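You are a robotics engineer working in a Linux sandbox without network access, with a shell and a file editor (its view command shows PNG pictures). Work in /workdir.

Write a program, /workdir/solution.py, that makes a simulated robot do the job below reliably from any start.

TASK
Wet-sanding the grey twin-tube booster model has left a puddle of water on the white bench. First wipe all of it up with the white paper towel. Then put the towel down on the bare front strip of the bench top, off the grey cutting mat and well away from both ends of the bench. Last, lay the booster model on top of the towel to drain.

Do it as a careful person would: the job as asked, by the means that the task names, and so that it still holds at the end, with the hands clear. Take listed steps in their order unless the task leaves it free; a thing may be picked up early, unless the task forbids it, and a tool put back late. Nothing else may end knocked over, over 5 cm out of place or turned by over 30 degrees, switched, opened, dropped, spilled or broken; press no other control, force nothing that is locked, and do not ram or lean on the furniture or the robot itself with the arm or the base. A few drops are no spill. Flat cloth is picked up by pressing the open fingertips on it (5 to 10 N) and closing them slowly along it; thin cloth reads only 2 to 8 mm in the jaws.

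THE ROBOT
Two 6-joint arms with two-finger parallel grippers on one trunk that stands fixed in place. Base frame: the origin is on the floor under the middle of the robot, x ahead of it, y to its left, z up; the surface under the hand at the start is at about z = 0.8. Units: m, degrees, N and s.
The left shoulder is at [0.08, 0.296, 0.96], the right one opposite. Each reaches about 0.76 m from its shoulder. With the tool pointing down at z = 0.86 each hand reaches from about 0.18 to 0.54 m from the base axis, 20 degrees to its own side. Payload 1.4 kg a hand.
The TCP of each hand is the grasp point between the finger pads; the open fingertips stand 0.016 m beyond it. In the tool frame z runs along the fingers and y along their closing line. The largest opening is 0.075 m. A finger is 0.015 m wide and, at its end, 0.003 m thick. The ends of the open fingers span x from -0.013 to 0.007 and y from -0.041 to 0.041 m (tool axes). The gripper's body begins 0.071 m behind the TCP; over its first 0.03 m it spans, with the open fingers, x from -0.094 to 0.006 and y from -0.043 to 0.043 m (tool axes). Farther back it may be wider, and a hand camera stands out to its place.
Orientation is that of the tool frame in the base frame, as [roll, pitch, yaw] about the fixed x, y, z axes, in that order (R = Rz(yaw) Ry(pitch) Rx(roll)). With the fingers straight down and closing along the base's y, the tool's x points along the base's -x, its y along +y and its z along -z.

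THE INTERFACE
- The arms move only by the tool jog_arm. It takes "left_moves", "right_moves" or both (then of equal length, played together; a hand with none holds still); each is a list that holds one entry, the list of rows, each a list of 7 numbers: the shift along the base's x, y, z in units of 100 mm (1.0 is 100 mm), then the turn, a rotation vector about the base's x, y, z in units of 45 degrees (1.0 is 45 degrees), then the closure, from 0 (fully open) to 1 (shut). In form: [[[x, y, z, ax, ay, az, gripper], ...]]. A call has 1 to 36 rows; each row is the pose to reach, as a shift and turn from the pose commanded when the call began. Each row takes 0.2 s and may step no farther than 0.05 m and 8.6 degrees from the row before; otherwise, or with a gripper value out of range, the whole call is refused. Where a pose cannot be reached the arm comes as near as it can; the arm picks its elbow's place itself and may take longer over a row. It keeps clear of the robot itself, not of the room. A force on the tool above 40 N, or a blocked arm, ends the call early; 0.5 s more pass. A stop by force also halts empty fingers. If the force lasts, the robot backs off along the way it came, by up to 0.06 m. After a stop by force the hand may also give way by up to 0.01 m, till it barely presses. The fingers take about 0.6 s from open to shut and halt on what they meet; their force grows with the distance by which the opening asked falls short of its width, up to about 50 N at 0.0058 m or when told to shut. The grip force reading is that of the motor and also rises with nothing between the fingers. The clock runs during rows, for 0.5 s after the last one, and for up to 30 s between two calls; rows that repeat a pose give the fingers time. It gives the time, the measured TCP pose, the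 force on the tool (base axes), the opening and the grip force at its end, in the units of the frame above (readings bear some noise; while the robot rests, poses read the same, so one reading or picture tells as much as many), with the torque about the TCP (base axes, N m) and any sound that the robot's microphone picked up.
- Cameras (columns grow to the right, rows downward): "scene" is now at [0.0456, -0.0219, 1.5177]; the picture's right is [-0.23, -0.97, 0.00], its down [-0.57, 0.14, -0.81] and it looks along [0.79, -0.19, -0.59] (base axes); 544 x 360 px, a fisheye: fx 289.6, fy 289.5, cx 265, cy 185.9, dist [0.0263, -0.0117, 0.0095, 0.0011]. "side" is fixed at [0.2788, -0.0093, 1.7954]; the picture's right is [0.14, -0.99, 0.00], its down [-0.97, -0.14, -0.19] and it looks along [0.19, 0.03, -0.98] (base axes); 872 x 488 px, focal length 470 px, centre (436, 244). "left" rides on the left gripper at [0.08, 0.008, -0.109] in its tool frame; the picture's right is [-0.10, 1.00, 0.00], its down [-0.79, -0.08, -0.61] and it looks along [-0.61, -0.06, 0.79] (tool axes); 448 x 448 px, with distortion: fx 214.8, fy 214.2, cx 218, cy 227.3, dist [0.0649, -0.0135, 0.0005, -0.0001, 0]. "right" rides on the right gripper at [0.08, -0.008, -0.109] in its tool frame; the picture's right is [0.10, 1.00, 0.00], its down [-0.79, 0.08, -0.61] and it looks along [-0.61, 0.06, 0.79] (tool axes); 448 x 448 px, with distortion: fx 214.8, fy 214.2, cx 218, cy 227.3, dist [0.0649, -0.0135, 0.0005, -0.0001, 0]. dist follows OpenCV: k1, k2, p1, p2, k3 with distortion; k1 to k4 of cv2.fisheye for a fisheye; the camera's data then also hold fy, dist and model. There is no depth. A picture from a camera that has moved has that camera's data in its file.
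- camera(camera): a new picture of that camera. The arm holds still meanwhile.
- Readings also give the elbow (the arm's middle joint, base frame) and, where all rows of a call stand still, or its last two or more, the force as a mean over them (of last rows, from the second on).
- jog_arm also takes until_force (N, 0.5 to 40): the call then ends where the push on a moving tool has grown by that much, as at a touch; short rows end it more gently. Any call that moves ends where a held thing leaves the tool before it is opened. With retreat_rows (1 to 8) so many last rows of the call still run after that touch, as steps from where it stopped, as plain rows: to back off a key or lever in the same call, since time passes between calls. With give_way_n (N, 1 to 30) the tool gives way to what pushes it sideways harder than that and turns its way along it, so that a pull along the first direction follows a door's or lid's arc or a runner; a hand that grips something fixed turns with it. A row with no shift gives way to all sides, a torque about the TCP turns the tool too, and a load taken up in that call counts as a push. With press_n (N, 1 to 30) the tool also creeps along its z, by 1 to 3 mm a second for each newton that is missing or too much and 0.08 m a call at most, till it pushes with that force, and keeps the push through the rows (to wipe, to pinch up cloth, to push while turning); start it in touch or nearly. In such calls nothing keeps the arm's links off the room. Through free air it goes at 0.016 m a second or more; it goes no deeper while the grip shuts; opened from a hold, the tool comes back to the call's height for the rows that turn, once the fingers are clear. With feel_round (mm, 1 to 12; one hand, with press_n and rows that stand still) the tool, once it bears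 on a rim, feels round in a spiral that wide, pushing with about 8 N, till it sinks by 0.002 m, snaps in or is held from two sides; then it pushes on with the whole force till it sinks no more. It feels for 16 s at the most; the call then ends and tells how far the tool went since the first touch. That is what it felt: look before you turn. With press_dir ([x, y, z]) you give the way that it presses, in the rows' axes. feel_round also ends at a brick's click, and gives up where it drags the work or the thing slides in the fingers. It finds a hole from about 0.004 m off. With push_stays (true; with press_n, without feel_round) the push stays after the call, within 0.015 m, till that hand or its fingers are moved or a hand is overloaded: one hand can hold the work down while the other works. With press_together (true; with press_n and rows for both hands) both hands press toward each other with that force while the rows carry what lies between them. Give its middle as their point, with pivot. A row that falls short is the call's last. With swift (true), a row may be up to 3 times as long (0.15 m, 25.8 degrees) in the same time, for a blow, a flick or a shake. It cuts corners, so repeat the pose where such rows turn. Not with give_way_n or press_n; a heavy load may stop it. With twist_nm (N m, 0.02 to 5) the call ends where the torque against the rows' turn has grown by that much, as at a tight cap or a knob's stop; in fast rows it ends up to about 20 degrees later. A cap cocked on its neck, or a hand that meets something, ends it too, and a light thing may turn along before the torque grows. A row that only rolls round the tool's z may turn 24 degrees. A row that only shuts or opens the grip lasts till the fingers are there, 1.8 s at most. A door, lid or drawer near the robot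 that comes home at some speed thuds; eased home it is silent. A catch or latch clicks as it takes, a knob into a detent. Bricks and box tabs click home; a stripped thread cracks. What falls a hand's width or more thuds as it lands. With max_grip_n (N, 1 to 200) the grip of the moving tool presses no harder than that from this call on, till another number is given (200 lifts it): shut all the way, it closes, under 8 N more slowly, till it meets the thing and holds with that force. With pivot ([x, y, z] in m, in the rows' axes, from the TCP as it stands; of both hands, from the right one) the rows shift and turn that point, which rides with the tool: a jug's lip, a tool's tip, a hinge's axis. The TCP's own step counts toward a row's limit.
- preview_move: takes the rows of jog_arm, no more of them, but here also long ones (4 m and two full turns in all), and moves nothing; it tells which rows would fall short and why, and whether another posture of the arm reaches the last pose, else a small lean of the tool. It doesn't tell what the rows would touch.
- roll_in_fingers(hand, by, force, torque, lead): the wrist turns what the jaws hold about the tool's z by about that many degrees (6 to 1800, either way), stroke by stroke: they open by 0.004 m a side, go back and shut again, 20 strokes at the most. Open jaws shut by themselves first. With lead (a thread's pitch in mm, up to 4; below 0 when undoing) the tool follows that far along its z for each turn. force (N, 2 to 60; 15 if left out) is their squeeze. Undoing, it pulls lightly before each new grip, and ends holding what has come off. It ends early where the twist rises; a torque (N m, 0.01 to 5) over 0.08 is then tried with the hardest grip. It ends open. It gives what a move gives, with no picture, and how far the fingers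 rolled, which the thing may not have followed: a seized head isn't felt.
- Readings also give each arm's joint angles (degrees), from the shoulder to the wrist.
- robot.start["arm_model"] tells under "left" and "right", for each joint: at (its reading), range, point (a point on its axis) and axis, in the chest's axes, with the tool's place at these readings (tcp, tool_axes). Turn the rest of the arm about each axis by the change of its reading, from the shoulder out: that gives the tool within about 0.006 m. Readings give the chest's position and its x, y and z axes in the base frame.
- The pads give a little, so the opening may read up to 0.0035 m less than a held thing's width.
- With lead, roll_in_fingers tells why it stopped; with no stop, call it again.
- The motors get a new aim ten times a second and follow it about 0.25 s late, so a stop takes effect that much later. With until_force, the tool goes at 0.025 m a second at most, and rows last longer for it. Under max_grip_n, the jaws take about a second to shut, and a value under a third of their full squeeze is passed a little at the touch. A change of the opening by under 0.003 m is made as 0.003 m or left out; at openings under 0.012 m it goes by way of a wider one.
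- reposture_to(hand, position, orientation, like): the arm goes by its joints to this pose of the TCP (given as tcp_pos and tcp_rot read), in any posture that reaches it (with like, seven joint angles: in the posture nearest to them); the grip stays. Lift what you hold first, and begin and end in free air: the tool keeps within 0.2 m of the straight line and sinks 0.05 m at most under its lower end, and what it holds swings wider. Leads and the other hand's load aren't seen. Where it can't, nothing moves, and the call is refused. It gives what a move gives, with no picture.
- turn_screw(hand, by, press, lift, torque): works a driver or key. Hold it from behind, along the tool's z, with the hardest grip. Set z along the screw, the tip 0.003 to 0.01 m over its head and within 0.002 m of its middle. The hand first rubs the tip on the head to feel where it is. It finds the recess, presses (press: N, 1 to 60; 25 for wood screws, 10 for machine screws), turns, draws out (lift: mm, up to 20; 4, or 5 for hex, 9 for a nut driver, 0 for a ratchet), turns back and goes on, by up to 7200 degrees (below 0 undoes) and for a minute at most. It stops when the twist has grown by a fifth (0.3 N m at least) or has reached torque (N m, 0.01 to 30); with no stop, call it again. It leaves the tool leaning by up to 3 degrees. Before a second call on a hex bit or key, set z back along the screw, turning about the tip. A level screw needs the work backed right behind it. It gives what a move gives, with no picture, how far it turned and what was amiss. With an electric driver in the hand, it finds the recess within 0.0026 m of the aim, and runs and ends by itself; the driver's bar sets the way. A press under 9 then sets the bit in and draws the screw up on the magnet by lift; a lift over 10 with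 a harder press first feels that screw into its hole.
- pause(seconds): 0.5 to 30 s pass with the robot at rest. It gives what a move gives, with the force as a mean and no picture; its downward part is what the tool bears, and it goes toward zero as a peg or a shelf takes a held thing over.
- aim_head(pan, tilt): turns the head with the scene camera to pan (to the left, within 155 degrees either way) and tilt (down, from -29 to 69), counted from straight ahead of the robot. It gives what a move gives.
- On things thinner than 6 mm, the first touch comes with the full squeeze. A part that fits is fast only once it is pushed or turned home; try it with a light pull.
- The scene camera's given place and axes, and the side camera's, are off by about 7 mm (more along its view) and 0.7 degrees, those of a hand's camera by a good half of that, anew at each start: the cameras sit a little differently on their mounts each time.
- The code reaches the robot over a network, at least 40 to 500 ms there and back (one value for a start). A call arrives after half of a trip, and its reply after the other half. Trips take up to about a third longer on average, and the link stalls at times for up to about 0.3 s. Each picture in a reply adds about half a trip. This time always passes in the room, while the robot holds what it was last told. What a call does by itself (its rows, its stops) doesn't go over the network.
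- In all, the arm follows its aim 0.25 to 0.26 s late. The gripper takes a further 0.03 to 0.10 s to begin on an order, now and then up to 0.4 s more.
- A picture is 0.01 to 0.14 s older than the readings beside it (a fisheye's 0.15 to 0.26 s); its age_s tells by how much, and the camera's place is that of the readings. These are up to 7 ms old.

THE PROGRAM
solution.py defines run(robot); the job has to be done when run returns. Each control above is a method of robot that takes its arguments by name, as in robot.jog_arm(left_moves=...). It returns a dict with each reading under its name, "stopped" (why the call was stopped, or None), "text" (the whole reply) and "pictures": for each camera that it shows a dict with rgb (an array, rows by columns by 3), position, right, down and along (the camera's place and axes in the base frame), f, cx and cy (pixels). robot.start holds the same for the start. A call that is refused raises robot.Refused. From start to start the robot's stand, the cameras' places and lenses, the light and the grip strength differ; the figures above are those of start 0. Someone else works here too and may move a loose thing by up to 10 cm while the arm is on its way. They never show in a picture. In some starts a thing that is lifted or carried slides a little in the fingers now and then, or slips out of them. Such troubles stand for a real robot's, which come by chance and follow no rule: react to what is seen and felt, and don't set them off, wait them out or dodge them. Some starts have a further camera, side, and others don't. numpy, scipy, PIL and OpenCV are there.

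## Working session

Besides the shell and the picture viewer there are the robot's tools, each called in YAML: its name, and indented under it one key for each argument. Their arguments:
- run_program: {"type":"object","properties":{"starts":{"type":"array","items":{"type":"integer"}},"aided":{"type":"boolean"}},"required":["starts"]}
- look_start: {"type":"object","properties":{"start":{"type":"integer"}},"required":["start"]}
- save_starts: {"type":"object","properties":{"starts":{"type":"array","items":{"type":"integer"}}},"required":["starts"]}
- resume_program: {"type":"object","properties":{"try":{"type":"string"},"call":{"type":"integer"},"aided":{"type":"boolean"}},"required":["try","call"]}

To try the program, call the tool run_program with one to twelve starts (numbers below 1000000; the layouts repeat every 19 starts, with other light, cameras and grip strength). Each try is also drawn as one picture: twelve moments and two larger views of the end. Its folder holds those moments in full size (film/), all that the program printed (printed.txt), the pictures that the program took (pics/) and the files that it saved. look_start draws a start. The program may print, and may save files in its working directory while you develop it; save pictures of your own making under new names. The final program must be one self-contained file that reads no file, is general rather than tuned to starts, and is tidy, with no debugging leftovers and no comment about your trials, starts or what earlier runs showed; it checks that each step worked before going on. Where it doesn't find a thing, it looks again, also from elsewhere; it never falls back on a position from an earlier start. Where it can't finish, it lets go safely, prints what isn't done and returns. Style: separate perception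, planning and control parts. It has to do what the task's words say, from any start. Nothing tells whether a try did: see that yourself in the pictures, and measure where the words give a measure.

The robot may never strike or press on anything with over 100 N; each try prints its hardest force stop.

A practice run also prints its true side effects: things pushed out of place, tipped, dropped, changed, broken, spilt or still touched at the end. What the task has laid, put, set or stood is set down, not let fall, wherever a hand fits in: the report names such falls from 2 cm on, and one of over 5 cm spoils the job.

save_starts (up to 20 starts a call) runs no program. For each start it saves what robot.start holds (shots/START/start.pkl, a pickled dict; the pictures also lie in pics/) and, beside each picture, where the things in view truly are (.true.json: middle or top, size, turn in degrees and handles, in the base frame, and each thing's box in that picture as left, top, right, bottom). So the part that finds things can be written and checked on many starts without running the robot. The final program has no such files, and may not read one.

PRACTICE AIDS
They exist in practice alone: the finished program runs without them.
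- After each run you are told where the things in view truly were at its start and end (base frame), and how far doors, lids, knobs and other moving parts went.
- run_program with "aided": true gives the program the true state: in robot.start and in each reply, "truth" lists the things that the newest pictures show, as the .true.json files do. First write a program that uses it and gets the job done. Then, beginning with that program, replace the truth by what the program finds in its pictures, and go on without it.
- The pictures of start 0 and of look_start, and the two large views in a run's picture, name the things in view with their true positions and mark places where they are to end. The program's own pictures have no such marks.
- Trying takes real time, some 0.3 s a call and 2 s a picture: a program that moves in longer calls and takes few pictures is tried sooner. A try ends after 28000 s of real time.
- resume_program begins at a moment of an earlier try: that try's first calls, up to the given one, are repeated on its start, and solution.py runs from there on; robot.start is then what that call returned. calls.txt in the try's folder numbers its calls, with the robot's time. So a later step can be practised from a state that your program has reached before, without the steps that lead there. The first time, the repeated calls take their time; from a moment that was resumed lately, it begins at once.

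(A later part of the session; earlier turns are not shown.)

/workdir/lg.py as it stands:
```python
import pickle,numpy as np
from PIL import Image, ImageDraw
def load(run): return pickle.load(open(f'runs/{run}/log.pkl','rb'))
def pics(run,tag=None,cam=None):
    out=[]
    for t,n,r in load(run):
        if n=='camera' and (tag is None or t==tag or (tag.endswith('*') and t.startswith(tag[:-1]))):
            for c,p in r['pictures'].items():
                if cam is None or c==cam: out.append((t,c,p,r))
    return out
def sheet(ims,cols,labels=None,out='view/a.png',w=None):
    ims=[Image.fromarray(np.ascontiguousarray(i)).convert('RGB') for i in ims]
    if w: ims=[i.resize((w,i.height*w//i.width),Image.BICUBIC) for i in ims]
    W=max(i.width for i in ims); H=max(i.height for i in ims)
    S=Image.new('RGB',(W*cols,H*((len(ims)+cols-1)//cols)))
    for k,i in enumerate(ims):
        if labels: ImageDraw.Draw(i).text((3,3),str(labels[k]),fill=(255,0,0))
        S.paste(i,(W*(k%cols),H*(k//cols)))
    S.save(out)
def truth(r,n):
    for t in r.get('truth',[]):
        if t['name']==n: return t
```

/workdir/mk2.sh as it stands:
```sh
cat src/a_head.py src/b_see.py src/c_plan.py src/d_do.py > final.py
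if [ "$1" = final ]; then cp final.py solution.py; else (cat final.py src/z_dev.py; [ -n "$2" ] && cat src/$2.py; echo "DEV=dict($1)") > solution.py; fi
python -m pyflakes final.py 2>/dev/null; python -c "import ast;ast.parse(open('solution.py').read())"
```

```bash
cd /workdir && cat src/b_see.py
```

```text
# ---------------------------------------------------------------- perception

CLEAR_EDGE, CLEAR_TOWEL, CLEAR_BOOSTER = 0.3, 0.45, 0.75     # the least scores that count as seen


class Found(NamedTuple):
    """Something seen on the bench. `size` runs along and across `angle`."""
    place: np.ndarray
    angle: float
    score: float = 0.0
    size: tuple = ()

    def offset(self, points):
        """How far points lie along and across from here."""
        return (points - self.place) @ heading(self.angle), (points - self.place) @ heading(self.angle + 90)

    def covers(self, points, margin):
        along, across = self.offset(points)
        return (abs(along) < self.size[0] / 2 + margin) & (abs(across) < self.size[1] / 2 + margin)

    def is_like(self, other, tolerance):
        return max(abs(np.r_[self.place - other.place, np.subtract(self.size, other.size)])) < tolerance


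def strongest(findings, enough=0.0):
    """The finding with the highest score, if any reaches `enough`."""
    return max((found for found in findings if found and found.score >= enough),
               key=lambda found: found.score, default=None)


class Camera:
    """One picture with its lens, split into log brightness, greenness and a mask of the usable pixels."""

    def __init__(self, picture, shift=0.0):
        self.position = np.array(picture["position"]) + shift
        self.axes = Rotation.from_matrix([picture["right"], picture["down"], picture["along"]]).as_matrix()
        self.focal = np.array([picture["f"], picture.get("fy", picture["f"])])
        self.centre = np.array([picture["cx"], picture["cy"]])
        self.dist = np.array(picture.get("dist", np.zeros(5)))
        self.fisheye = picture.get("model") == "fisheye"
        rgb = np.asarray(picture["rgb"], np.float32)
        red, green, blue = cv2.split(np.log(cv2.GaussianBlur(rgb, (0, 0), 0.6) + 4))
        self.bright = (red + green + blue) / 3
        self.washed_out = (rgb.max(axis=2) > 250).astype(np.float32)
        # Paper and water are a little greener than the bench, in sun and shade alike.
        self.green = green - (red + blue) / 2
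        self.usable = np.ones_like(self.bright)

    def project(self, points):
        seen = (points - self.position) @ self.axes.T
        x, y = np.moveaxis(seen[..., :2] / np.maximum(seen[..., 2:], 1e-3), -1, 0)
        k, r2 = self.dist, x * x + y * y
        if self.fisheye:
            angle = np.arctan(np.sqrt(r2))
            scale = angle * np.polyval([*k[3::-1], 1], angle ** 2) / np.sqrt(r2 + 1e-12)
            bent = x * scale, y * scale
        else:
            scale = np.polyval([k[4], k[1], k[0], 1], np.minimum(r2, 3.5))
            bent = (x * scale + 2 * k[2] * x * y + k[3] * (r2 + 2 * x * x),
                    y * scale + 2 * k[3] * x * y + k[2] * (r2 + 2 * y * y))
        return np.stack(bent, axis=-1) * self.focal + self.centre

    def fingertip_error(self, place, axes):
        """How far (tool axes) this hand camera is off its given place, from where its shut fingers end."""
        tip = place + axes @ FINGERTIP
        expected = self.project(tip)
        left, top = np.round(expected).astype(int) - 30
        window = np.exp(self.bright[top:top + 61, left:left + 61])
        patches, _ = ndimage.label(window < np.mean(np.percentile(window, [2, 70])))
        fingers = patches[-1, window[-1].argmin()]
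        rows, columns = np.nonzero(patches == fingers)
        if not fingers or rows.min() < 5:
            return np.zeros(3)
        seen = np.array([left + columns[rows < rows.min() + 6].mean(), top + rows.min() - 0.5])
        return axes.T @ self.axes[:2].T @ ((expected - seen) / self.focal * np.linalg.norm(tip - self.position))

    def mask_gripper(self, place, axes, opening):
        """Take the fingers and the body of the hand that carries this camera out of the picture."""
        parts = [[(x, side * (opening / 2 + y), z) for front, thick, z in ((0.008, 0.007, 0.02), (0.014, 0.031, -0.055))
                  for x in (-0.016, front) for y in (-0.003, thick)] for side in (1, -1)]
        parts.append([(x, y, z) for x in (-0.1, 0.012) for y in (-0.056, 0.056) for z in (-0.066, -0.1)])
        for corners in parts:
            outline = self.project(place + np.array(corners) @ axes.T)
            cv2.fillConvexPoly(self.usable, cv2.convexHull(outline.astype(np.int32)), 0)


class Plan:
    """A picture redrawn as seen from straight above. Axis 0 runs along `angle`, axis 1 to the left of it."""

    def __init__(self, camera, centre, reach, step, angle=0.0):
        self.centre, self.step, self.angle = centre, step, angle
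        self.along, self.across = np.meshgrid(*[np.arange(-round(r / step), round(r / step) + 1) * step
                                                for r in np.broadcast_to(reach, 2)], indexing="ij")
        self.points = centre + self.along[..., None] * heading(angle) + self.across[..., None] * heading(angle + 90)
        pixels = camera.project(self.points).astype(np.float32)
        self.bright, self.green, self.washed_out, self.usable = (
            cv2.remap(layer, pixels, None, cv2.INTER_LINEAR)
            for layer in (camera.bright, camera.green, camera.washed_out, camera.usable))

    def box(self, layer, along, across):
        """For every point, the mean of a layer over a rectangle that is given relative to this point."""
        spans = np.sort([along, across]) / self.step
        rows, columns = 2 * np.round((spans[:, 1] - spans[:, 0] - 1) / 2).clip(0).astype(int) + 1
        shift = -np.round(spans.mean(axis=1)).astype(int)
        return np.roll(cv2.blur(np.asarray(layer, np.float32), (columns, rows)), shift, (0, 1))

    def step_up(self, layer, axis, depth=0.009):
        """How clearly (-1 to 1) a layer steps up by 1 or more across every point, going along an axis."""
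        def band(values, near, far):
            return self.box(values, *[(near, far), (-0.006, 0.006)][::1 - 2 * axis])
        rise = band(layer, 0.001, depth) - band(layer, -depth, -0.001)
        rise *= band(self.usable, -depth, depth) > 0.99
        return rise / ndimage.maximum_filter1d(abs(rise), 2 * round(depth / self.step) + 1, axis).clip(1)

    def paper_edges(self):
        """Where paper begins, going along axis 0 and going along axis 1."""
        paper = self.bright / 0.1 + self.green / 0.024
        return self.step_up(paper, 0), self.step_up(paper, 1)


def best_match(camera, rate, centre, radius, extent, step, angles):
    """The place within `radius` and the angle at which `rate` (a plan to a map of scores) is highest."""
    def best(centre, radius, step, angle):
        plan = Plan(camera, centre, radius + np.array(extent), step, angle)
        scores = np.where(np.hypot(plan.along, plan.across) <= radius, rate(plan), -np.inf)
        index = np.unravel_index(scores.argmax(), scores.shape)
        return Found(plan.points[index], angle, float(scores[index]))
    rough = max((best(centre, radius, 2 * step, angle) for angle in angles), key=lambda found: found.score)
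    return max((best(rough.place, 0.012, step, rough.angle + change) for change in range(-3, 4)),
               key=lambda found: found.score)


def find_flat_towel(camera, centre, radius):
    """The towel as a rectangle of its full size."""
    length, width = TOWEL_LENGTH / 2, TOWEL_WIDTH / 2

    def rate(plan):
        ends, sides = plan.paper_edges()
        outline = sum(width * sign * plan.box(ends, (-sign * length,) * 2, (-width, width))
                      + length * sign * plan.box(sides, (-length, length), (-sign * width,) * 2) for sign in (1, -1))
        white = np.percentile(plan.bright[plan.usable > 0.99], 85) if plan.usable.any() else 0
        dark = plan.box(plan.bright < white - 0.4, (0.01 - length, length - 0.01), (0.01 - width, width - 0.01))
        return outline / (2 * length + 2 * width) - dark
    found = best_match(camera, rate, at_height(centre, BENCH_Z), radius, (0.16, 0.1), 0.002, range(-90, 90, 4))
    return found._replace(size=(TOWEL_LENGTH, TOWEL_WIDTH))


def find_corner(camera, guess, side, radius):
    """A corner of the towel near a guess. Its long edge leaves along the angle, with the paper to `side` of it.

    An edge that lies in a washed-out part of the picture is taken from the guess, and the score is then 0."""
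    def edges(plan):
        ends, sides = plan.paper_edges()
        long = plan.box(side * sides, (0.004, 0.08), (0, 0)) - 0.5 * plan.box(side * sides, (-0.03, -0.012), (0, 0))
        return long, plan.box(ends, (0, 0), (side * 0.004, side * 0.07))

    def rate(plan):
        long, short = edges(plan)
        return (long + short + np.minimum(long, short)) / 3
    found = best_match(camera, rate, guess.place, radius, (0.1, 0.09), 0.001, guess.angle + np.arange(-20, 21, 4))
    long, short = (float(edge[100, 100]) for edge in edges(Plan(camera, found.place, 0.1, 0.001, found.angle)))
    if min(long, short) > CLEAR_EDGE:
        return found
    if Plan(camera, guess.place, 0.04, 0.002).washed_out.mean() < 0.25:
        return None
    if long < CLEAR_EDGE or abs(wrap(found.angle - guess.angle)) > 12:
        return guess._replace(score=0.0)
    return Found(found.place + found.offset(guess.place)[0] * heading(found.angle), found.angle)


def find_booster(camera, centre, radius, angles=range(-90, 90, 4), step=0.0015):
    """Two light tubes with a dark gap between them."""
    half, tube = TUBE_LENGTH / 2, TUBE_SPACING / 2

    def rate(plan):
        def strip(layer, middle, width):
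            return plan.box(layer, (-0.005, 0.005), (middle - width, middle + width))
        gap = strip(plan.bright, 0, 0.004)
        tubes = np.minimum(strip(plan.bright, tube, 0.009), strip(plan.bright, -tube, 0.009))
        seen = strip(plan.usable, 0, tube + 0.009) > 0.99
        pattern = np.tanh((tubes - gap) / 0.4) * seen
        beyond = sum(plan.box(pattern.clip(0), (sign * (half + 0.006), sign * (half + 0.026)), (0, 0)) for sign in (1, -1))
        inside = plan.box(pattern, (-half, half), (0, 0)) / plan.box(seen, (-half, half), (0, 0)).clip(0.3)
        return inside - 0.15 * beyond
    found = best_match(camera, rate, at_height(centre, TUBE_Z), radius, (0.15, 0.04), step, angles)
    return found._replace(size=(TUBE_LENGTH, TUBE_SPACING + 2 * TUBE_RADIUS))


class Strip(NamedTuple):
    """The bare part of the bench: x of its front edge and of the mat, y as far as the front edge was seen."""
    front: float
    back: float
    right: float
    left: float


def find_strip(camera):
    """Going away from the robot, the picture turns white at the front edge and dark again at the mat."""
    plan = Plan(camera, np.array([0.4, 0.0, BENCH_Z]), (0.33, 1.0), 0.003)
    steps = plan.step_up(plan.bright / 0.12, 0, depth=0.012)[9:-9]
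    x, y = plan.points[9:-9, 0, 0], plan.points[0, :, 1]
    profile = steps[:, abs(y) < 0.35].mean(axis=1)
    rises = np.flatnonzero((profile == ndimage.maximum_filter1d(profile, 7)) & (profile > 0.5))
    falls = np.flatnonzero((profile == ndimage.minimum_filter1d(profile, 7)) & (profile < -0.2))
    if not len(rises) or not any(x[falls] > x[rises[0]] + 0.15):
        return None
    back = falls[x[falls] > x[rises[0]] + 0.15][0]
    front = rises[x[rises] < x[back] - 0.15][-1]
    edge = y[ndimage.uniform_filter1d(steps[max(front - 10, 0):front + 5].max(axis=0), 17) > 0.5]
    return Strip(x[front], x[back], edge.min(initial=0), edge.max(initial=0))


def first_strip(cameras):
    """The head's camera comes first: it looks at the bench's dark front face."""
    return next(filter(None, map(find_strip, cameras)), None)


def bench_contrast(camera, strip, middle, blur):
    """A plan of the strip, and how much darker and how much greener than the bench around it each point is."""
    centre = np.array([(strip.front + strip.back) / 2, middle, BENCH_Z])
    plan = Plan(camera, centre, ((strip.back - strip.front) / 2 - 0.015, 0.38), 0.002)
    seen = plan.usable > 0.99
    if seen.mean() < 0.2:
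        return plan, 0 * plan.bright, 0 * plan.green
    white = np.median(plan.bright[seen])
    seen &= ndimage.minimum_filter(plan.bright, 5) > white - 0.8
    bright = np.where(seen, plan.bright - white, 0)
    around = cv2.medianBlur((bright * 200 + 160).clip(0, 255).astype(np.uint8), 71) / 200 - 0.8
    terms = np.stack([plan.along ** i * plan.across ** j for i in range(2) for j in range(4 - 2 * i)], axis=-1)
    green, bare = cv2.GaussianBlur(np.where(seen, plan.green, np.median(plan.green[seen])), (0, 0), blur / 0.002), seen
    for _ in range(4):
        greener = green - terms @ np.linalg.lstsq(terms[bare], green[bare], rcond=None)[0]
        bare = seen & (abs(greener) <= np.percentile(abs(greener[seen]), 70))
    return plan, cv2.GaussianBlur(around - bright, (0, 0), 1.5) * seen, greener * seen * (plan.washed_out < 0.5)


def find_water(camera, strip, middle, hidden=None):
    """The largest patch within the strip that is both darker and greener than the bench. Its score is its area."""
    plan, darker, greener = bench_contrast(camera, strip, middle, 0.004)
    wet = np.minimum(darker / 0.15, greener / 0.01)
    patches, count = ndimage.label((wet > 0.4) & (True if hidden is None else ~hidden(plan.points)))
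    inner = np.setdiff1d(np.arange(1, count + 1), patches[[0, -1]])
    if not len(inner):
        return None
    patch = patches == inner[np.argmax(ndimage.sum(wet.clip(0, 1), patches, inner))]
    points = plan.points[patch]
    low, high = points.min(axis=0), points.max(axis=0)
    return Found((low + high) / 2, 0.0, float(wet[patch].clip(0, 1).sum() * plan.step ** 2), tuple(high - low)[:2])


def find_drops(camera, centre):
    """Small dark spots in a close view of the place that is being wiped. Returns their area."""
    plan = Plan(camera, centre, (0.08, 0.1), 0.001)
    bright = cv2.GaussianBlur(plan.bright, (0, 0), 1.2)
    darker = ndimage.grey_closing(bright, 21) - bright
    spots = (darker > 0.07) & (ndimage.minimum_filter(plan.usable, 9) > 0.99)
    return float(ndimage.binary_opening(spots, np.ones((3, 3)))[10:-10, 10:-10].sum() * plan.step ** 2)


def find_laid_towel(camera, strip, middle):
    """The towel on the strip in whatever shape: middle, direction, length and width. Its score is its area."""
    plan, _, greener = bench_contrast(camera, strip, middle, 0.006)
    patches, count = ndimage.label(ndimage.binary_opening(greener > 0.006, np.ones((9, 9))))
    if not count:
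        return None
    patch = patches == 1 + np.argmax(np.bincount(patches.ravel())[1:])
    points = plan.points[ndimage.binary_fill_holes(patch)]
    spread, directions = np.linalg.eigh(np.cov(points[:, :2].T))
    return Found(points.mean(axis=0), wrap(bearing(directions[:, 1]) - 90, 180) + 90,
                 len(points) * plan.step ** 2, tuple(np.sqrt(12 * spread[::-1])))


def find_moved_towel(camera, strip, towel, booster):
    """Where the laid towel fits clearly better than where it was, judged by all that the booster doesn't hide."""
    plan, _, greener = bench_contrast(camera, strip, towel.place[1], 0.006)
    paper = np.clip(greener / 0.006 - 1, -1, 1) * ~booster.covers(plan.points, 0.006)
    nearby, fits = np.hypot(*towel.offset(plan.points)) < 0.12, []
    for angle in towel.angle + np.arange(-30, 31, 6):
        outline = Found(plan.centre, angle, size=towel.size).covers(plan.points, 0)
        fit = (cv2.filter2D(paper + 1, -1, outline / outline.sum(), borderType=cv2.BORDER_CONSTANT) - 1) * nearby
        fits.append(Found(plan.points.reshape(-1, 3)[fit.argmax()], angle, float(fit.max()), towel.size))
    return strongest(fits, max(paper[towel.covers(plan.points, 0)].mean() + 0.2, 0.1))


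class Sight:
    """Takes the pictures, and keeps what has been learnt about how each camera is off its given place."""

    def __init__(self, robot, arms):
        self.robot, self.arms = robot, arms
        self.shifts = {name: np.zeros(3) for name in ("scene", "side") if name in robot.start["pictures"]}
        self.mounts = {hand: np.zeros(3) for hand in HANDS}
        self.pictures = {}

    def take(self, name):
        return self.robot.camera(camera=name)["pictures"][name]

    def overhead(self):
        self.pictures = {name: self.take(name) for name in self.shifts}
        return self.cameras(self.pictures)

    def cameras(self, pictures):
        return [Camera(picture, self.shifts[name]) for name, picture in pictures.items()]

    def from_hand(self, hand):
        place, axes = self.arms.pose(hand)
        camera = Camera(self.take(hand), axes @ self.mounts[hand])
        camera.mask_gripper(place, axes, self.arms.opening(hand))
        return camera

    def align_hand(self, hand):
        """With the fingers shut above the white bench: make the camera see them where they are."""
        self.mounts[hand] = Camera(self.take(hand)).fingertip_error(*self.arms.pose(hand))

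    def align_overhead(self, corner, side):
        """Make the overhead cameras see a corner of the towel where a hand has seen it from close by."""
        for name, picture in self.pictures.items():
            seen = find_corner(Camera(picture), corner, side, 0.035)
            if seen and seen.score:
                self.shifts[name] = corner.place - seen.place
```

```bash
cd /workdir && cat src/c_plan.py
```

```text
# ---------------------------------------------------------------- planning

SHOULDER = {hand: np.array([0.06, 0.3 * SIDE[hand], 0.96]) for hand in HANDS}
PARK = {hand: (np.array([0.25, 0.45 * SIDE[hand], 1.0]), tool_axes(0)) for hand in HANDS}
PINCH_OPENING = 0.05
PINCH_DEPTH, PINCH_INSET = 0.018, 0.031         # of the fingertips' middle, from the short and the long edge
TOW_Z = BENCH_Z + 0.028
TRAIL, TRAIL_SKEW = 0.215, 21                   # a towed sheet turns about a point this far from its pinched corner
HANG = 0.11                                     # of the towel below the fingers
TUBE_OPENING = 0.046
CARRY = 0.04 * UP
FAR_LOOK, NEAR_LOOK = 0.12, 0.05                # how far short of the booster the hand stops to look
STRETCH_AXES = {"left": tool_axes(-80, 12, -30), "right": tool_axes(80, 31, 52)}


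def lookout_pose(hand, place):
    """A pose from which this hand's camera overlooks a place, or as near to it as the arm gets."""
    away = level(place - SHOULDER[hand])
    angle = bearing(away)
    return at_height(SHOULDER[hand] + np.clip(np.linalg.norm(away), 0.25, 0.5) * heading(angle), 1.0), tool_axes(angle, 10)


def farther(hand, place, axes):
    """The same pose a little farther from the shoulder, to see whether there is reach to spare."""
    return place + 0.012 * heading(bearing(place - SHOULDER[hand])), axes


def corner_for(hand, towel):
    """The corner on this hand's side of the long edge that faces the robot (or will, once the towel is turned)."""
    angle, (length, width) = wrap(towel.angle - 45, 180) + 45, towel.size
    place = towel.place + SIDE[hand] * length / 2 * heading(angle) + width / 2 * heading(angle + 90)
    return Found(place, wrap(angle + 180 * (hand == "left")))


def towel_from(hand, tip, angle):
    """Where a flat towel lies that this hand has pinched, if its long edge leaves the hand along `angle`."""
    middle = (tip + (TOWEL_LENGTH / 2 - PINCH_DEPTH) * heading(angle)
              + SIDE[hand] * (TOWEL_WIDTH / 2 - PINCH_INSET) * heading(angle + 90))
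    return Found(at_height(middle, BENCH_Z), angle, size=(TOWEL_LENGTH, TOWEL_WIDTH))


def pinch_pose(hand, corner, lean):
    """Both fingertips on the paper, closing across the long edge. A corner that was only guessed gets more room."""
    room = 0.0 if corner.score else 0.008
    tip = (corner.place + (PINCH_DEPTH + room) * heading(corner.angle)
           + SIDE[hand] * (PINCH_INSET + room / 2) * heading(corner.angle + 90))
    axes = tool_axes(corner.angle, lean)
    return tip - axes @ FINGERTIP, axes


def tow_path(start, angle, strip):
    """A way for the right hand that leaves the towel flat along the strip, its far end in reach of the left hand.

    The sheet follows like a trailer: it is drawn off the mat, swung round its axle, and backed up if need be.
    Returns the poses and the direction of the long edge at the end."""
    place, trail = at_height(start, TOW_Z), angle - TRAIL_SKEW
    axle, poses = place + TRAIL * heading(trail), []
    if angle < 60:
        near = max(strip.front + 0.02, 0.21)
        stops = [np.array([(start[0] + near) / 2, start[1] - 0.035, TOW_Z]), np.array([near, start[1] - 0.055, TOW_Z])]
        poses += [(stops[0], tool_axes(angle + 15, 12)), (stops[1], tool_axes(angle + 35))]
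        for point in np.concatenate([np.linspace(place, stops[0]), np.linspace(*stops)]):
            trail = bearing(axle - point)
            axle = point + TRAIL * heading(trail)
        poses += [(axle - TRAIL * heading(t), tool_axes(max(t + 20, angle + 35), 4)) for t in np.linspace(trail, 70, 6)[1:]]
        place, trail = poses[-1][0], 70
    free = corner_for("left", towel_from("right", place, trail + TRAIL_SKEW))
    back_up = np.clip(-0.045 - free.place[1], 0, 0.1)
    poses.append((place + back_up * heading(trail), tool_axes(min(trail + 18, 90), 8)))
    return poses, trail + TRAIL_SKEW


class Wipe(NamedTuple):
    """One stroke of the stretched towel, from `start` to `end` in x.

    Its ways are lists of x, y and height of the point midway between the two hands' fingertips."""
    start: float
    end: float
    y: float

    @property
    def sense(self):
        return np.sign(self.end - self.start)

    def hang(self):
        return [(self.start, self.y, HANG + 0.04)]

    def lay(self):
        return [(self.start, self.y, HANG + 0.01), (self.start + 0.1 * self.sense, self.y, 0.003)]

    def draw(self):
        return [(self.end, self.y, 0.003)]

    def peel(self):
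        """Back over the towel and up, so that it drags no water along."""
        return [(self.end - 0.07 * self.sense, self.y, 0.09), (self.end - 0.08 * self.sense, self.y, HANG + 0.04)]


def wipe_outward(water, strip):
    """From before the water to just past it."""
    x, y, _ = water.place
    start = max(x - 0.12, strip.front + 0.05)
    return Wipe(start, max(x + water.size[0] / 2 + 0.01, start + 0.11), y + 0.035)


def wipe_inward(water, strip, lane, overrun):
    """From the mat's edge back over the same spot, with the part of the towel that `lane` picks."""
    x, y, _ = water.place
    return Wipe(strip.back - 0.032, np.clip(x - overrun, strip.front + 0.07, strip.back - 0.2), y + lane)


def stretch_poses(points, span):
    return {hand: [(np.array([x, y + SIDE[hand] * span / 2, BENCH_Z + height]) - axes @ FINGERTIP, axes)
                   for x, y, height in points] for hand, axes in STRETCH_AXES.items()}


class TubeGrip(NamedTuple):
    """The left hand round the middle of the nearer tube, leaning away from the shoulder, one way round or the other."""
    lean: float
    way_round: int

    def pose(self, booster, back=0.0, opening=TUBE_OPENING):
        """`back` short of the grip. While the fingers are open, the farther one is in line with the gap."""
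        outward = bearing(booster.place - SHOULDER["left"])
        across = outward + wrap(booster.angle + 90 - outward, 180)
        axes = tool_axes(across + 90 * self.way_round, self.lean, across)
        aside = max(opening / 2 + 0.0015 - TUBE_SPACING / 2 * np.cos(np.radians(self.lean)), 0)
        tube = booster.place - TUBE_SPACING / 2 * heading(across)
        return tube - (back + 0.003 + self.lean / 4000) * axes[:, 2] + self.way_round * aside * axes[:, 1], axes

    def carried(self, booster, target, by):
        """The pose that puts the booster on the target's middle, turned `by` so many degrees."""
        place, axes = self.pose(booster, opening=0)
        middle = at_height(target.place, TUBE_Z) - [0.005, 0, 0]    # the soft arm creeps outward as it touches down
        return middle + turn(UP, by) @ (place - booster.place), turn(UP, by) @ axes


def carries(booster, towel, strip):
    """Grips, targets and turns that bring the booster lengthwise onto the towel, the best first.

    The last ones only bring it to the bare strip, from where the wrist can take it the other way round."""
    halfway = Found(np.array([strip.back - 0.065, 0.25, BENCH_Z]), 90.0)
    for target in (towel, halfway):
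        least = wrap(target.angle - booster.angle, 180)
        for lean in (20, 28, 36, 8):
            for way_round in (-1, 1):
                for by in (least, wrap(least + 180)):
                    yield TubeGrip(lean, way_round), target, by


def beside(booster, seen):
    """A close view tells the direction and the sideways place; along its length the booster stays where it was."""
    return Found(seen.place + seen.offset(booster.place)[0] * heading(seen.angle), seen.angle)


def at_arrival(far, near):
    """The wrist's sag shifts a thing in proportion to its distance, so two sightings tell where it will be met."""
    drift = -near.offset(far.place)[1] * NEAR_LOOK / (FAR_LOOK - NEAR_LOOK)
    return near._replace(place=near.place + np.clip(drift, -0.006, 0.006) * heading(near.angle + 90))


def lies_on(booster, towel):
    """Both tubes rest on the towel over nearly their whole length."""
    feet = [booster.place + along * heading(booster.angle) + across * heading(booster.angle + 90)
            for along in (-0.4 * TUBE_LENGTH, 0.4 * TUBE_LENGTH) for across in (-TUBE_SPACING / 2, TUBE_SPACING / 2)]
    return bool(towel.covers(np.array(feet), 0.002).all())


def well_placed(towel, strip):
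    """On the bare strip, off the mat and far from where the bench's front edge ends."""
    along, across = (size / 2 * heading(towel.angle + by) for size, by in zip(towel.size, (0, 90)))
    reach_x, reach_y, _ = abs(along) + abs(across)
    x, y, _ = towel.place
    return (strip.front < x - reach_x and x + reach_x < strip.back
            and strip.right + 0.2 < y - reach_y and y + reach_y < strip.left - 0.2)
```

```bash
cd /workdir && cat src/d_do.py
```

```text
# ---------------------------------------------------------------- control

class Unfinished(Exception):
    """The job can't go on; the text says why."""


class Slipped(Exception):
    """A hand has lost the towel."""


class Arms:
    """Moves the hands through poses given in the base frame, and keeps the latest readings."""

    def __init__(self, robot):
        self.robot, self.state = robot, robot.start
        self.aim = {hand: self.pose(hand) for hand in HANDS}
        self.width = {hand: self.opening(hand) for hand in HANDS}

    def pose(self, hand):
        return (np.array(self.state[hand + "_tcp_pos"]),
                Rotation.from_euler("xyz", self.state[hand + "_tcp_rot"], degrees=True).as_matrix())

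    def tip(self, hand):
        place, axes = self.pose(hand)
        return place + axes @ FINGERTIP

    def opening(self, hand):
        return self.state[hand + "_opening"]

    def holds_paper(self, hand):
        return self.width[hand] == 0 and self.opening(hand) > 0.0002

    def rows(self, hand, path):
        start, start_axes = self.aim[hand]
        return [[[*((place - start) * 10).tolist(),
                  *(Rotation.from_matrix(axes @ start_axes.T).as_rotvec(degrees=True) / 45).tolist(),
                  float(np.clip(1 - width / MAX_OPENING, 0, 1))] for place, axes, width in path]]

    def can_reach(self, hand, *poses):
        path = [(*pose, self.width[hand]) for pose in poses]
        return "every row is in reach" in self.robot.preview_move(**{hand + "_moves": self.rows(hand, path)})["text"]

    def play(self, paths, **options):
        """Run rows of (place, axes, opening). False if they were cut short."""
        for first in range(0, max(map(len, paths.values())), 36):
            parts = {hand: path[first:first + 36] for hand, path in paths.items()}
            self.state = self.robot.jog_arm(**{hand + "_moves": self.rows(hand, part) for hand, part in parts.items()},
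                                            **options)
            cut_short = self.state["stopped"] or "out of reach" in self.state["text"]
            for hand, part in parts.items():
                self.aim[hand], self.width[hand] = self.pose(hand) if cut_short else part[-1][:2], part[-1][2]
            if cut_short:
                return False
        return True

    def move(self, ways, speed, opening=None, **options):
        """Take each hand through its list of poses in straight lines, all hands in step."""
        paths = {hand: [] for hand in ways}
        here = {hand: self.aim[hand] for hand in ways}
        for goals in zip(*ways.values()):
            legs = {hand: (place - here[hand][0], Rotation.from_matrix(axes @ here[hand][1].T).as_rotvec())
                    for hand, (place, axes) in zip(ways, goals)}
            count = int(np.ceil(max(max(np.linalg.norm(shift) / (0.2 * speed), np.degrees(np.linalg.norm(spin)) / 7, 1)
                                    for shift, spin in legs.values())))
            for hand, (shift, spin) in legs.items():
                (place, axes), width = here[hand], self.width[hand] if opening is None else opening
                paths[hand] += [(place + shift * part, Rotation.from_rotvec(spin * part).as_matrix() @ axes, width)
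                                for part in np.arange(1, count + 1) / count]
                here[hand] = paths[hand][-1][:2]
        return self.play(paths, **options)

    def close_in(self, hand, poses, speed, opening=None):
        """A short last move, aimed off by as much as the soft arm now stands beside its aim."""
        lag = np.clip(self.pose(hand)[0] - self.aim[hand][0], -0.012, 0.012)
        return self.move({hand: [(place - lag, axes) for place, axes in poses]}, speed, opening)

    def fingers(self, hands, openings, **options):
        return self.play({hand: [(*self.aim[hand], width) for width in openings] for hand in hands}, **options)

    def relax(self, hand, way):
        """Take the aim back to where the hand has come to rest along `way`, so that it no longer pushes."""
        place, axes = self.aim[hand]
        self.move({hand: [(place - way * max((place - self.pose(hand)[0]) @ way, 0), axes)]}, 0.05)

    def wait(self, seconds):
        self.state = self.robot.pause(seconds=seconds)

    def park(self, *hands):
        """Straight up and out of the cameras' way."""
        rise = {hand: [(at_height(self.aim[hand][0], max(self.aim[hand][0][2], BENCH_Z + 0.09)), self.aim[hand][1])]
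                for hand in hands}
        if any(self.pose(hand)[0][2] < BENCH_Z + 0.07 for hand in hands):
            self.move(rise, 0.12)
        for _ in range(2):
            if self.move({hand: [PARK[hand]] for hand in hands}, 0.22):
                break

    def level_fingers(self, hand, press):
        """Roll a pressing hand until the torque says that both fingertips bear the load."""
        place, axes = self.aim[hand]
        hinge = np.cross(axes[:, 1], UP)
        roll, step, before = 0.0, 1.0, 0.0
        for _ in range(10):
            share = np.dot(self.state[hand + "_torque"], hinge) / (press["press_n"] * self.width[hand] / 2)
            step /= 2 if share * before < 0 else 1
            if abs(share) < 0.45 or step < 0.2:
                break
            roll, before = roll + step * np.sign(share), share
            self.play({hand: [(place, turn(hinge, roll) @ axes, self.width[hand])] * 2}, **press)

    def pinch_up(self, hand, place, axes):
        """Press the open fingertips on the paper, close them along it and lift a little."""
        self.close_in(hand, [(place + 0.014 * UP, axes)], 0.08, PINCH_OPENING)
        forward = heading(bearing(-axes[:, 0]))
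        # A straight push makes the soft arm creep outward, so it slants back a little.
        press = {"press_n": 9, "press_dir": (-UP - 0.25 * forward).tolist()}
        self.fingers([hand], [PINCH_OPENING] * 12, **press)
        self.level_fingers(hand, press)
        self.fingers([hand], np.linspace(PINCH_OPENING, 0, 9)[1:], **press)
        self.move({hand: [(self.aim[hand][0] + 0.06 * UP, axes)]}, 0.08)
        self.aim[hand] = self.pose(hand)[0] + 0.005 * UP, axes
        return self.holds_paper(hand)


class Sheet:
    """The towel between both hands, which keep it as taut as it lay when they took it."""

    def __init__(self, arms):
        self.arms = arms
        self.taut = self.length() - 0.002
        self.span = self.taut - 0.004

    def length(self):
        return np.linalg.norm(level(self.arms.tip("left") - self.arms.tip("right")))

    def move(self, points, speed):
        self.arms.move(stretch_poses(points, self.span), speed)
        self.span = min(self.span + 0.7 * (self.taut - self.length()), self.taut + 0.02)
        if not all(map(self.arms.holds_paper, HANDS)):
            raise Slipped

    def raise_towards(self, y):
        middle = (self.arms.tip("left") + self.arms.tip("right")) / 2
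        self.move([(middle[0], middle[1] + np.clip(y - middle[1], -0.06, 0.06), HANG + 0.04)], 0.08)

    def draw(self, wipe, soak):
        self.move(wipe.lay(), 0.05)
        self.move(wipe.draw(), 0.018)
        self.arms.wait(soak)

    def wipe(self, wipe, soak):
        self.move(wipe.hang(), 0.12)
        self.draw(wipe, soak)
        self.move(wipe.peel(), 0.05)


class Job:
    """The three steps, each checked by sight or feel and tried again where it didn't work."""

    def __init__(self, robot):
        self.robot = robot
        self.arms = Arms(robot)
        self.sight = Sight(robot, self.arms)
        self.survey = self.strip = self.water = self.towel = None
        self.misses = 0
        self.to_do = ["wiping up the water", "putting the towel down on the front strip", "laying the booster on the towel"]

    def do(self):
        self.get_ready()
        self.dry_the_bench()
        del self.to_do[0]
        if well_placed(self.towel, self.strip):
            del self.to_do[0]
        self.move_booster()
        del self.to_do[-1]

    def get_ready(self):
        self.arms.park(*HANDS)
        self.arms.fingers(HANDS, [0] * 3)
        for hand in HANDS:
            self.sight.align_hand(hand)
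        for tilt in (52, 44, 62):
            self.arms.state = self.robot.aim_head(pan=0, tilt=tilt)
            self.strip = first_strip(self.sight.overhead())
            if self.strip:
                self.survey = self.sight.pictures
                return
        raise Unfinished("the bench's front edge and the mat were not seen")

    def search(self, find, place, enough, cameras=None):
        """The best that the overhead cameras find; failing that, what a free hand's camera finds from above."""
        found = strongest(map(find, cameras or self.sight.overhead()), enough)
        for hand in sorted(HANDS, key=lambda hand: -SIDE[hand] * place[1]):
            if not found and not self.arms.holds_paper(hand):
                self.arms.move({hand: [lookout_pose(hand, place)]}, 0.2, 0.0)
                found = strongest([find(self.sight.from_hand(hand))], enough)
                self.arms.park(hand)
        return found

    def strip_middle(self, y=0.0):
        return np.array([(self.strip.front + self.strip.back) / 2, y, BENCH_Z])

    # ---- the towel

    def dry_the_bench(self):
        for _ in range(16):
            holders = [hand for hand in HANDS if self.arms.holds_paper(hand)]
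            if not holders:
                self.take_first_corner()
            elif len(holders) == 1:
                self.take_second_corner(*holders)
            else:
                try:
                    self.wipe()
                except Slipped:
                    self.recover_towel()
                    continue
                if self.put_towel_down():
                    return
        raise Unfinished("the towel could not be kept in both hands until the bench was dry")

    def find_towel(self):
        """Flat as it lay at first, or in any shape once it has been on the strip."""
        if self.towel:
            y = self.towel.place[1]
            found = self.search(lambda camera: find_laid_towel(camera, self.strip, y), self.towel.place, 0.012)
            if found:
                return found
        centre = np.array([self.strip.back, 0.0, BENCH_Z])
        for place in (centre + [0.05, -0.12, 0], centre + [0.05, 0.2, 0]):
            found = self.search(lambda camera: find_flat_towel(camera, centre, 0.38), place, CLEAR_TOWEL)
            if found:
                return found
        raise Unfinished("the towel was not found")

    def take_first_corner(self):
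        corner = self.pinch("right", corner_for("right", self.find_towel()))
        if corner:
            poses, angle = tow_path(self.arms.pose("right")[0], corner.angle, self.strip)
            if not self.arms.move({"right": poses}, 0.09) and self.arms.holds_paper("right"):
                here = self.arms.pose("right")[0]
                passed = np.argmin([np.linalg.norm(place - here) for place, _ in poses[:-1]] + [np.inf])
                self.arms.move({"right": poses[passed + 1:] or poses}, 0.09)
            self.towel = towel_from("right", self.arms.tip("right"), angle)
        if not self.arms.holds_paper("right"):
            self.arms.park("right")

    def take_second_corner(self, holder):
        hand = HANDS[1 - HANDS.index(holder)]
        if not self.water:
            self.find_puddle()
        guess, cameras = corner_for(hand, self.towel), self.sight.overhead()
        corner = strongest((find_corner(camera, guess, SIDE[hand], 0.07) for camera in cameras), CLEAR_EDGE)
        if not corner:
            shape = strongest((find_laid_towel(camera, self.strip, guess.place[1]) for camera in cameras), 0.012)
            corner = corner_for(hand, shape) if shape and self.misses else guess
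        if not self.pinch(hand, corner._replace(score=0.0)):
            self.arms.park(hand)

    def find_puddle(self):
        """In the pictures without arms and their shadows, now that the cameras are aligned with the hands."""
        cameras = self.sight.cameras(self.survey)
        self.strip = first_strip(cameras) or self.strip
        for y in (0.1, 0.35, -0.3):
            self.water = self.search(
                lambda camera: find_water(camera, self.strip, y, lambda points: self.towel.covers(points, 0.04)),
                self.strip_middle(y), 8e-4, cameras)
            if self.water:
                return
        raise Unfinished("the puddle was not found")

    def pinch(self, hand, corner):
        """Home in on a corner with the hand's camera and pinch it up. Returns the corner if the paper is held."""
        self.misses += 1
        for lean in (20, 28, 36):
            place, axes = pinch_pose(hand, corner, lean)
            if self.arms.can_reach(hand, (place + 0.09 * UP, axes), farther(hand, place, axes)):
                break
        for height, radius, speed in ((0.095, 0.055, 0.2), (0.045, 0.025, 0.1)):
            place, axes = pinch_pose(hand, corner, lean)
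            self.arms.move({hand: [(place + height * UP, axes)]}, speed, 0.0)
            seen = find_corner(self.sight.from_hand(hand), corner, SIDE[hand], radius)
            if not seen and self.misses < 3:        # it may have been moved; a crumpled towel shows no clear corner
                return None
            corner = seen or corner
        if corner.score:
            self.sight.align_overhead(corner, SIDE[hand])
        if not self.arms.pinch_up(hand, *pinch_pose(hand, corner, lean)):
            return None
        self.misses = 0
        return corner

    def wipe(self):
        """Draw the towel over the water until no drops are seen, then once more. Raises Slipped."""
        sheet = Sheet(self.arms)
        sheet.raise_towards(self.water.place[1])
        sheet.wipe(wipe_outward(self.water, self.strip), soak=4)
        last = wipe_inward(self.water, self.strip, -0.06, 0.105)
        for lane in (-0.02, -0.045, 0.0, -0.06):
            sheet.wipe(wipe_inward(self.water, self.strip, lane, 0.07), soak=2)
            sheet.move(last.hang(), 0.1)
            if min(find_drops(self.sight.from_hand(hand), self.water.place) for hand in HANDS) < 3e-5:
                break
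        sheet.draw(last, soak=3)

    def recover_towel(self):
        """After a slip: the empty hand withdraws, and the other lowers the towel, drawing it out along the strip."""
        x, y, _ = (self.arms.tip("left") + self.arms.tip("right")) / 2
        self.towel = Found(np.array([x, y, BENCH_Z]), 90.0, size=(TOWEL_LENGTH, TOWEL_WIDTH))
        self.arms.park(*[hand for hand in HANDS if not self.arms.holds_paper(hand)])
        for hand in filter(self.arms.holds_paper, HANDS):
            y = np.clip(SIDE[hand] * self.arms.tip(hand)[1] + 0.15, 0.2, 0.38) * SIDE[hand]
            self.arms.move({hand: [(np.array([self.strip.front + 0.12, y, TOW_Z]), tool_axes(-85 * SIDE[hand], 10))]}, 0.08)
            self.towel = towel_from(hand, self.arms.tip(hand), -90 * SIDE[hand])

    def put_towel_down(self):
        """Let go where the last stroke ended, and look. True if no water is left."""
        tips = [self.arms.tip(hand) for hand in HANDS]
        felt = Found(at_height(np.mean(tips, axis=0) + [0.045, 0, 0], BENCH_Z), 90.0,
                     size=(np.linalg.norm(tips[0] - tips[1]) + 2 * PINCH_DEPTH, 0.095))
        self.arms.fingers(HANDS, [0.01, 0.02, 0.03, 0.03])
        self.arms.park(*HANDS)
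        cameras = self.sight.overhead()
        shapes = [find_laid_towel(camera, self.strip, felt.place[1]) for camera in cameras]
        self.towel = strongest(shape for shape in shapes if shape and shape.is_like(felt, 0.045)) or felt

        def hidden(points):
            return (points[..., 0] < self.towel.place[0]) | self.towel.covers(points, 0.025) | ~self.water.covers(points, 0.09)
        if not strongest((find_water(camera, self.strip, felt.place[1], hidden) for camera in cameras), 2e-4):
            return True
        self.arms.move({"left": [lookout_pose("left", self.water.place)]}, 0.2, 0.0)
        rest = strongest([find_water(self.sight.from_hand("left"), self.strip, felt.place[1], hidden)], 2e-4)
        self.arms.park("left")
        self.water = rest or self.water
        return not rest

    # ---- the booster

    def move_booster(self):
        laid = False
        for tries_left in range(6, -1, -1):
            place, cameras = np.array([self.strip.back, self.towel.place[1], BENCH_Z]), self.sight.overhead()
            booster = self.search(lambda camera: find_booster(camera, place, 0.33), place, CLEAR_BOOSTER, cameras)
            if not booster:
                raise Unfinished("the booster was not found")
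            self.towel = strongest(find_moved_towel(camera, self.strip, self.towel, booster)
                                   for camera in cameras) or self.towel
            if laid and lies_on(booster, self.towel):
                return
            if tries_left:
                grip, target, by = self.choose_carry(booster)
                booster = self.grasp(booster, grip)
                laid = bool(booster) and self.set_down(*grip.carried(booster, target, by))
                self.release()
        raise Unfinished("the booster did not end up on the towel")

    def holds_tube(self):
        return self.arms.width["left"] == 0 and abs(self.arms.opening("left") - 2 * TUBE_RADIUS) < 0.006

    def see_booster(self, booster, radius):
        seen = find_booster(self.sight.from_hand("left"), booster.place, radius, booster.angle + np.arange(-12, 13, 4), 0.001)
        return beside(booster, seen) if seen.score >= CLEAR_BOOSTER else None

    def choose_carry(self, booster):
        """The first carry that the arm can do from end to end, with room for what a closer look may show."""
        for grip, target, by in carries(booster, self.towel, self.strip):
            looks = [grip.pose(booster._replace(angle=booster.angle + change), FAR_LOOK) for change in (-8, 8)]
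            (start, start_axes), (end, end_axes) = grip.pose(booster), grip.carried(booster, target, by)
            if self.arms.can_reach("left", *looks, farther("left", start, start_axes), (start + CARRY, start_axes),
                                   (end + CARRY, end_axes), (end, end_axes), (end - 0.07 * end_axes[:, 2], end_axes)):
                return grip, target, by
        raise Unfinished("the booster lies out of reach")

    def grasp(self, booster, grip):
        """Home in with the left hand's camera and grip a tube. Returns where the booster was, if it is held."""
        self.arms.move({"left": [grip.pose(booster, FAR_LOOK)]}, 0.2, TUBE_OPENING)
        far = self.see_booster(booster, 0.04)
        if not far:
            return None
        self.arms.move({"left": [grip.pose(far, NEAR_LOOK)]}, 0.08)
        near = self.see_booster(far, 0.02)
        if not near:
            return None
        booster = at_arrival(far, near)
        for _ in range(3):
            self.arms.close_in("left", [grip.pose(booster, 0.9 * NEAR_LOOK), grip.pose(booster, -0.008)], 0.03)
            booster = self.see_booster(booster, 0.025)
            if not booster:
                return None
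            place, axes = grip.pose(booster)
            _, sideways, short = (place - self.arms.pose("left")[0]) @ axes
            if DEV: self.robot.note('miss', round(sideways, 4), round(short, 4))
            if abs(sideways) < 0.007 and short < 0.025:         # else a fingertip stands on a tube
                self.arms.relax("left", axes[:, 2])
                self.arms.fingers(["left"], [0] * 7, max_grip_n=15)
                return booster if self.holds_tube() else None
            self.arms.move({"left": [grip.pose(booster, 1.6 * NEAR_LOOK), grip.pose(booster, NEAR_LOOK)]}, 0.06)
        return None

    def set_down(self, place, axes):
        """Carry the booster low over the bench and lower it until it rests. False if it slipped out."""
        start, start_axes = self.arms.aim["left"]
        self.arms.move({"left": [(start + 1.2 * CARRY, start_axes)]}, 0.06)
        if self.holds_tube():
            self.arms.move({"left": [(place + CARRY, axes)]}, 0.1)
        if self.holds_tube():
            self.arms.close_in("left", [(place - 0.016 * UP, axes)], 0.025)
            self.arms.relax("left", -UP)
        return self.holds_tube()

    def release(self):
        """Open just clear of the tube, draw the fingers out along their length and park."""
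        self.arms.fingers(["left"], [0.036, 0.042, 0.042, 0.042])
        place, axes = self.arms.aim["left"]
        self.arms.move({"left": [(place - 0.07 * axes[:, 2], axes)]}, 0.06)
        self.arms.park("left")

    def let_go(self):
        """Lower whatever is still held onto the bench, open the hands and take them away."""
        for hand in HANDS:
            if self.arms.holds_paper(hand):
                place, axes = self.arms.aim[hand]
                self.arms.move({hand: [(at_height(place, TOW_Z), axes)]}, 0.05)
                self.arms.fingers([hand], [0.044] * 4)
        self.arms.park(*HANDS)


def run(robot):
    job = Job(robot)
    try:
        job.do()
    except (Unfinished, robot.Refused) as trouble:
        print("Stopped:", trouble)
        try:
            job.let_go()
        except robot.Refused as refusal:
            print("The hands could not be cleared:", refusal)
    print("Not done: " + "; ".join(job.to_do) if job.to_do else "Done.")
```

```bash
cd /workdir && cat src/z_dev.py src/x_boo.py && cat insp.py && cat tr.py && ls runs | tail -30
```

```text
import pickle as _pk, time as _tm
np.set_printoptions(precision=3, suppress=True, linewidth=200)
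class _Log:
    def __init__(s, r):
        s._r = r; s.start = r.start; s.Refused = r.Refused
        if DEV.get('noside'): s.start = dict(r.start); s.start['pictures'] = {k: v for k, v in r.start['pictures'].items() if k != 'side'}
        s.log = [('start', {}, r.start)]; s.tag = ''; s.notes = []; s.clock = 0
    def __getattr__(s, n):
        f = getattr(s._r, n)
        def g(**k):
            r = f(**k); s.log.append((s.tag, n, r)); s.clock = r.get('clock', s.clock) if isinstance(r, dict) else s.clock
            if n == 'jog_arm' and (r['stopped'] or 'out of reach' in r['text']): s.note('CUT', r['stopped'], [x for x in r['text'].split('\n') if 'out of reach' in x])
            return r
        return g
    def note(s, *a): s.notes.append(' '.join(map(str, (len(s.log) - 1, s.clock, s.tag, *a))))
def _fmt(x):
    if isinstance(x, Found): return '(%.3f,%.3f) a%.0f s%.3g %s' % (*x.place[:2], x.angle, x.score, np.round(x.size, 3))
    if isinstance(x, Strip): return str(np.round(x, 3))
    if isinstance(x, tuple): return '...'
    return str(x)
_run = run
def run(robot):
    r = _Log(robot); t0 = _tm.time(); G = globals()
    def spy(name):
        f = G[name]
        def g(c, *a, **k):
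            x = f(c, *a, **k); r.note(name, {544: 'scene', 872: 'side'}.get(c.bright.shape[1], 'hand'), _fmt(x)); return x
        G[name] = g
    for n in 'find_flat_towel find_corner find_booster find_strip find_water find_laid_towel find_drops find_moved_towel'.split(): spy(n)
    counts = {}
    def trace(C, name):
        f = getattr(C, name)
        def g(self, *a, **k):
            old = r.tag; r.tag = name; counts[name] = counts.get(name, 0) + 1
            if 'pre_' + name in G: G['pre_' + name](self, r, counts[name], *a)
            x = f(self, *a, **k)
            r.note('->', a[0] if a and isinstance(a[0], str) else '', _fmt(x))
            if 'post_' + name in G: G['post_' + name](self, r, counts[name], *a)
            r.tag = old; return x
        setattr(C, name, g)
    for n in 'get_ready take_first_corner take_second_corner pinch find_puddle wipe recover_towel put_towel_down move_booster grasp set_down release'.split(): trace(Job, n)
    trace(Arms, 'pinch_up'); trace(Arms, 'level_fingers')
    try: _run(r)
    finally:
        _pk.dump(r.log, open('log.pkl', 'wb')); open('notes.txt', 'w').write('\n'.join(r.notes) + '\n')
        print({k: v for k, v in counts.items() if v != {'pinch': 2, 'pinch_up': 2, 'level_fingers': 2}.get(k, 1)}, 'cuts', sum('CUT' in n for n in r.notes), 'real', round(_tm.time() - t0))
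def post_get_ready(j, r, n): r.note('mounts', {h: (v * 1000).round() for h, v in j.sight.mounts.items()})
def post_put_towel_down(j, r, n):
    r.note('shifts', {h: (v * 1000).round() for h, v in j.sight.shifts.items()}, 'towel', _fmt(j.towel))
    if DEV.get('inspect'):
        r.tag = 'inspect'; j.arms.move({'left': [(np.array([0.39, j.water.place[1], 0.95]), tool_axes(-20, 10))]}, 0.2); r.camera(camera='left'); j.arms.park('left')

def _run(robot):
    j=Job(robot); j.sight.shifts={k:np.array(v)/1000 for k,v in DEV['shifts'].items()}
    for h in HANDS: j.sight.align_hand(h)
    cams=j.sight.overhead(); j.strip=first_strip(cams); j.survey=j.sight.pictures
    j.towel=strongest(find_laid_towel(c,j.strip,0.08) for c in cams); robot.note('towel',_fmt(j.towel))
    j.move_booster()
"""insp.py run... : for each run, the left hand's close-up after the towel is down (raw, enhanced), and the last overhead picture"""
from lg import *
from camlib import Cam
from vw import enh
import sys,cv2,re
ims=[];lab=[]
for run in sys.argv[1:]:
    notes=open(f'runs/{run}/notes.txt').read()
    m=re.search(r'find_puddle find_water \w+ \(([-\d.]+),([-\d.]+)\)',notes); y=float(m.group(2)) if m else 0.13
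    box=(0.2,0.52,y-0.24,y+0.18,0.001)
    P=pics(run,'inspect','left'); S=pics(run,None,'side') or pics(run,None,'scene')
    if P:
        t=Cam(P[-1][2]).top(*box); a,b=enh(t); ims+=[t,a]
    else: ims+=[np.zeros((320,420,3),np.uint8)]*2
    ims+=[Cam(S[-1][2]).top(*box)]; lab+=[run,'','end']
sheet(ims,3 if len(sys.argv)<4 else 6,lab,w=420 if len(sys.argv)<4 else 300)
from lg import *
import sys
L=load(sys.argv[1]); h=sys.argv[4] if len(sys.argv)>4 else 'left'
for i in range(int(sys.argv[2]),min(len(L),int(sys.argv[3]))):
    t,n,r=L[i]
    if n in('jog_arm','pause'): print(i,t,r['clock'],r[h+'_tcp_pos'],r[h+'_tcp_rot'],r[h+'_ft_force'],r[h+'_opening'],r[h+'_grip_force'],[x for x in r['text'].split('\n') if 'sound' in x or 'heard' in x or 'thud' in x] or '')
025_start30
026_start30
027_start30
028_start22
028_start26
028_start30
028_start33
029_start22
030_start22
031_start22
032_start22
032_start26
032_start30
036_start34
037_start35
037_start36
037_start37
037_start38
037_start39
037_start40
038_start37
039_start35
039_start41
039_start42
039_start43
040_start42
041_start35
041_start44
041_start45
041_start46
```

```bash
cd /workdir && sh mk2.sh "shifts=dict(scene=(15,7,0),side=(18,1,0))" x_boo && tail -3 solution.py
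```

```text
    j.towel=strongest(find_laid_towel(c,j.strip,0.08) for c in cams); robot.note('towel',_fmt(j.towel))
    j.move_booster()
DEV=dict(shifts=dict(scene=(15,7,0),side=(18,1,0)))
```

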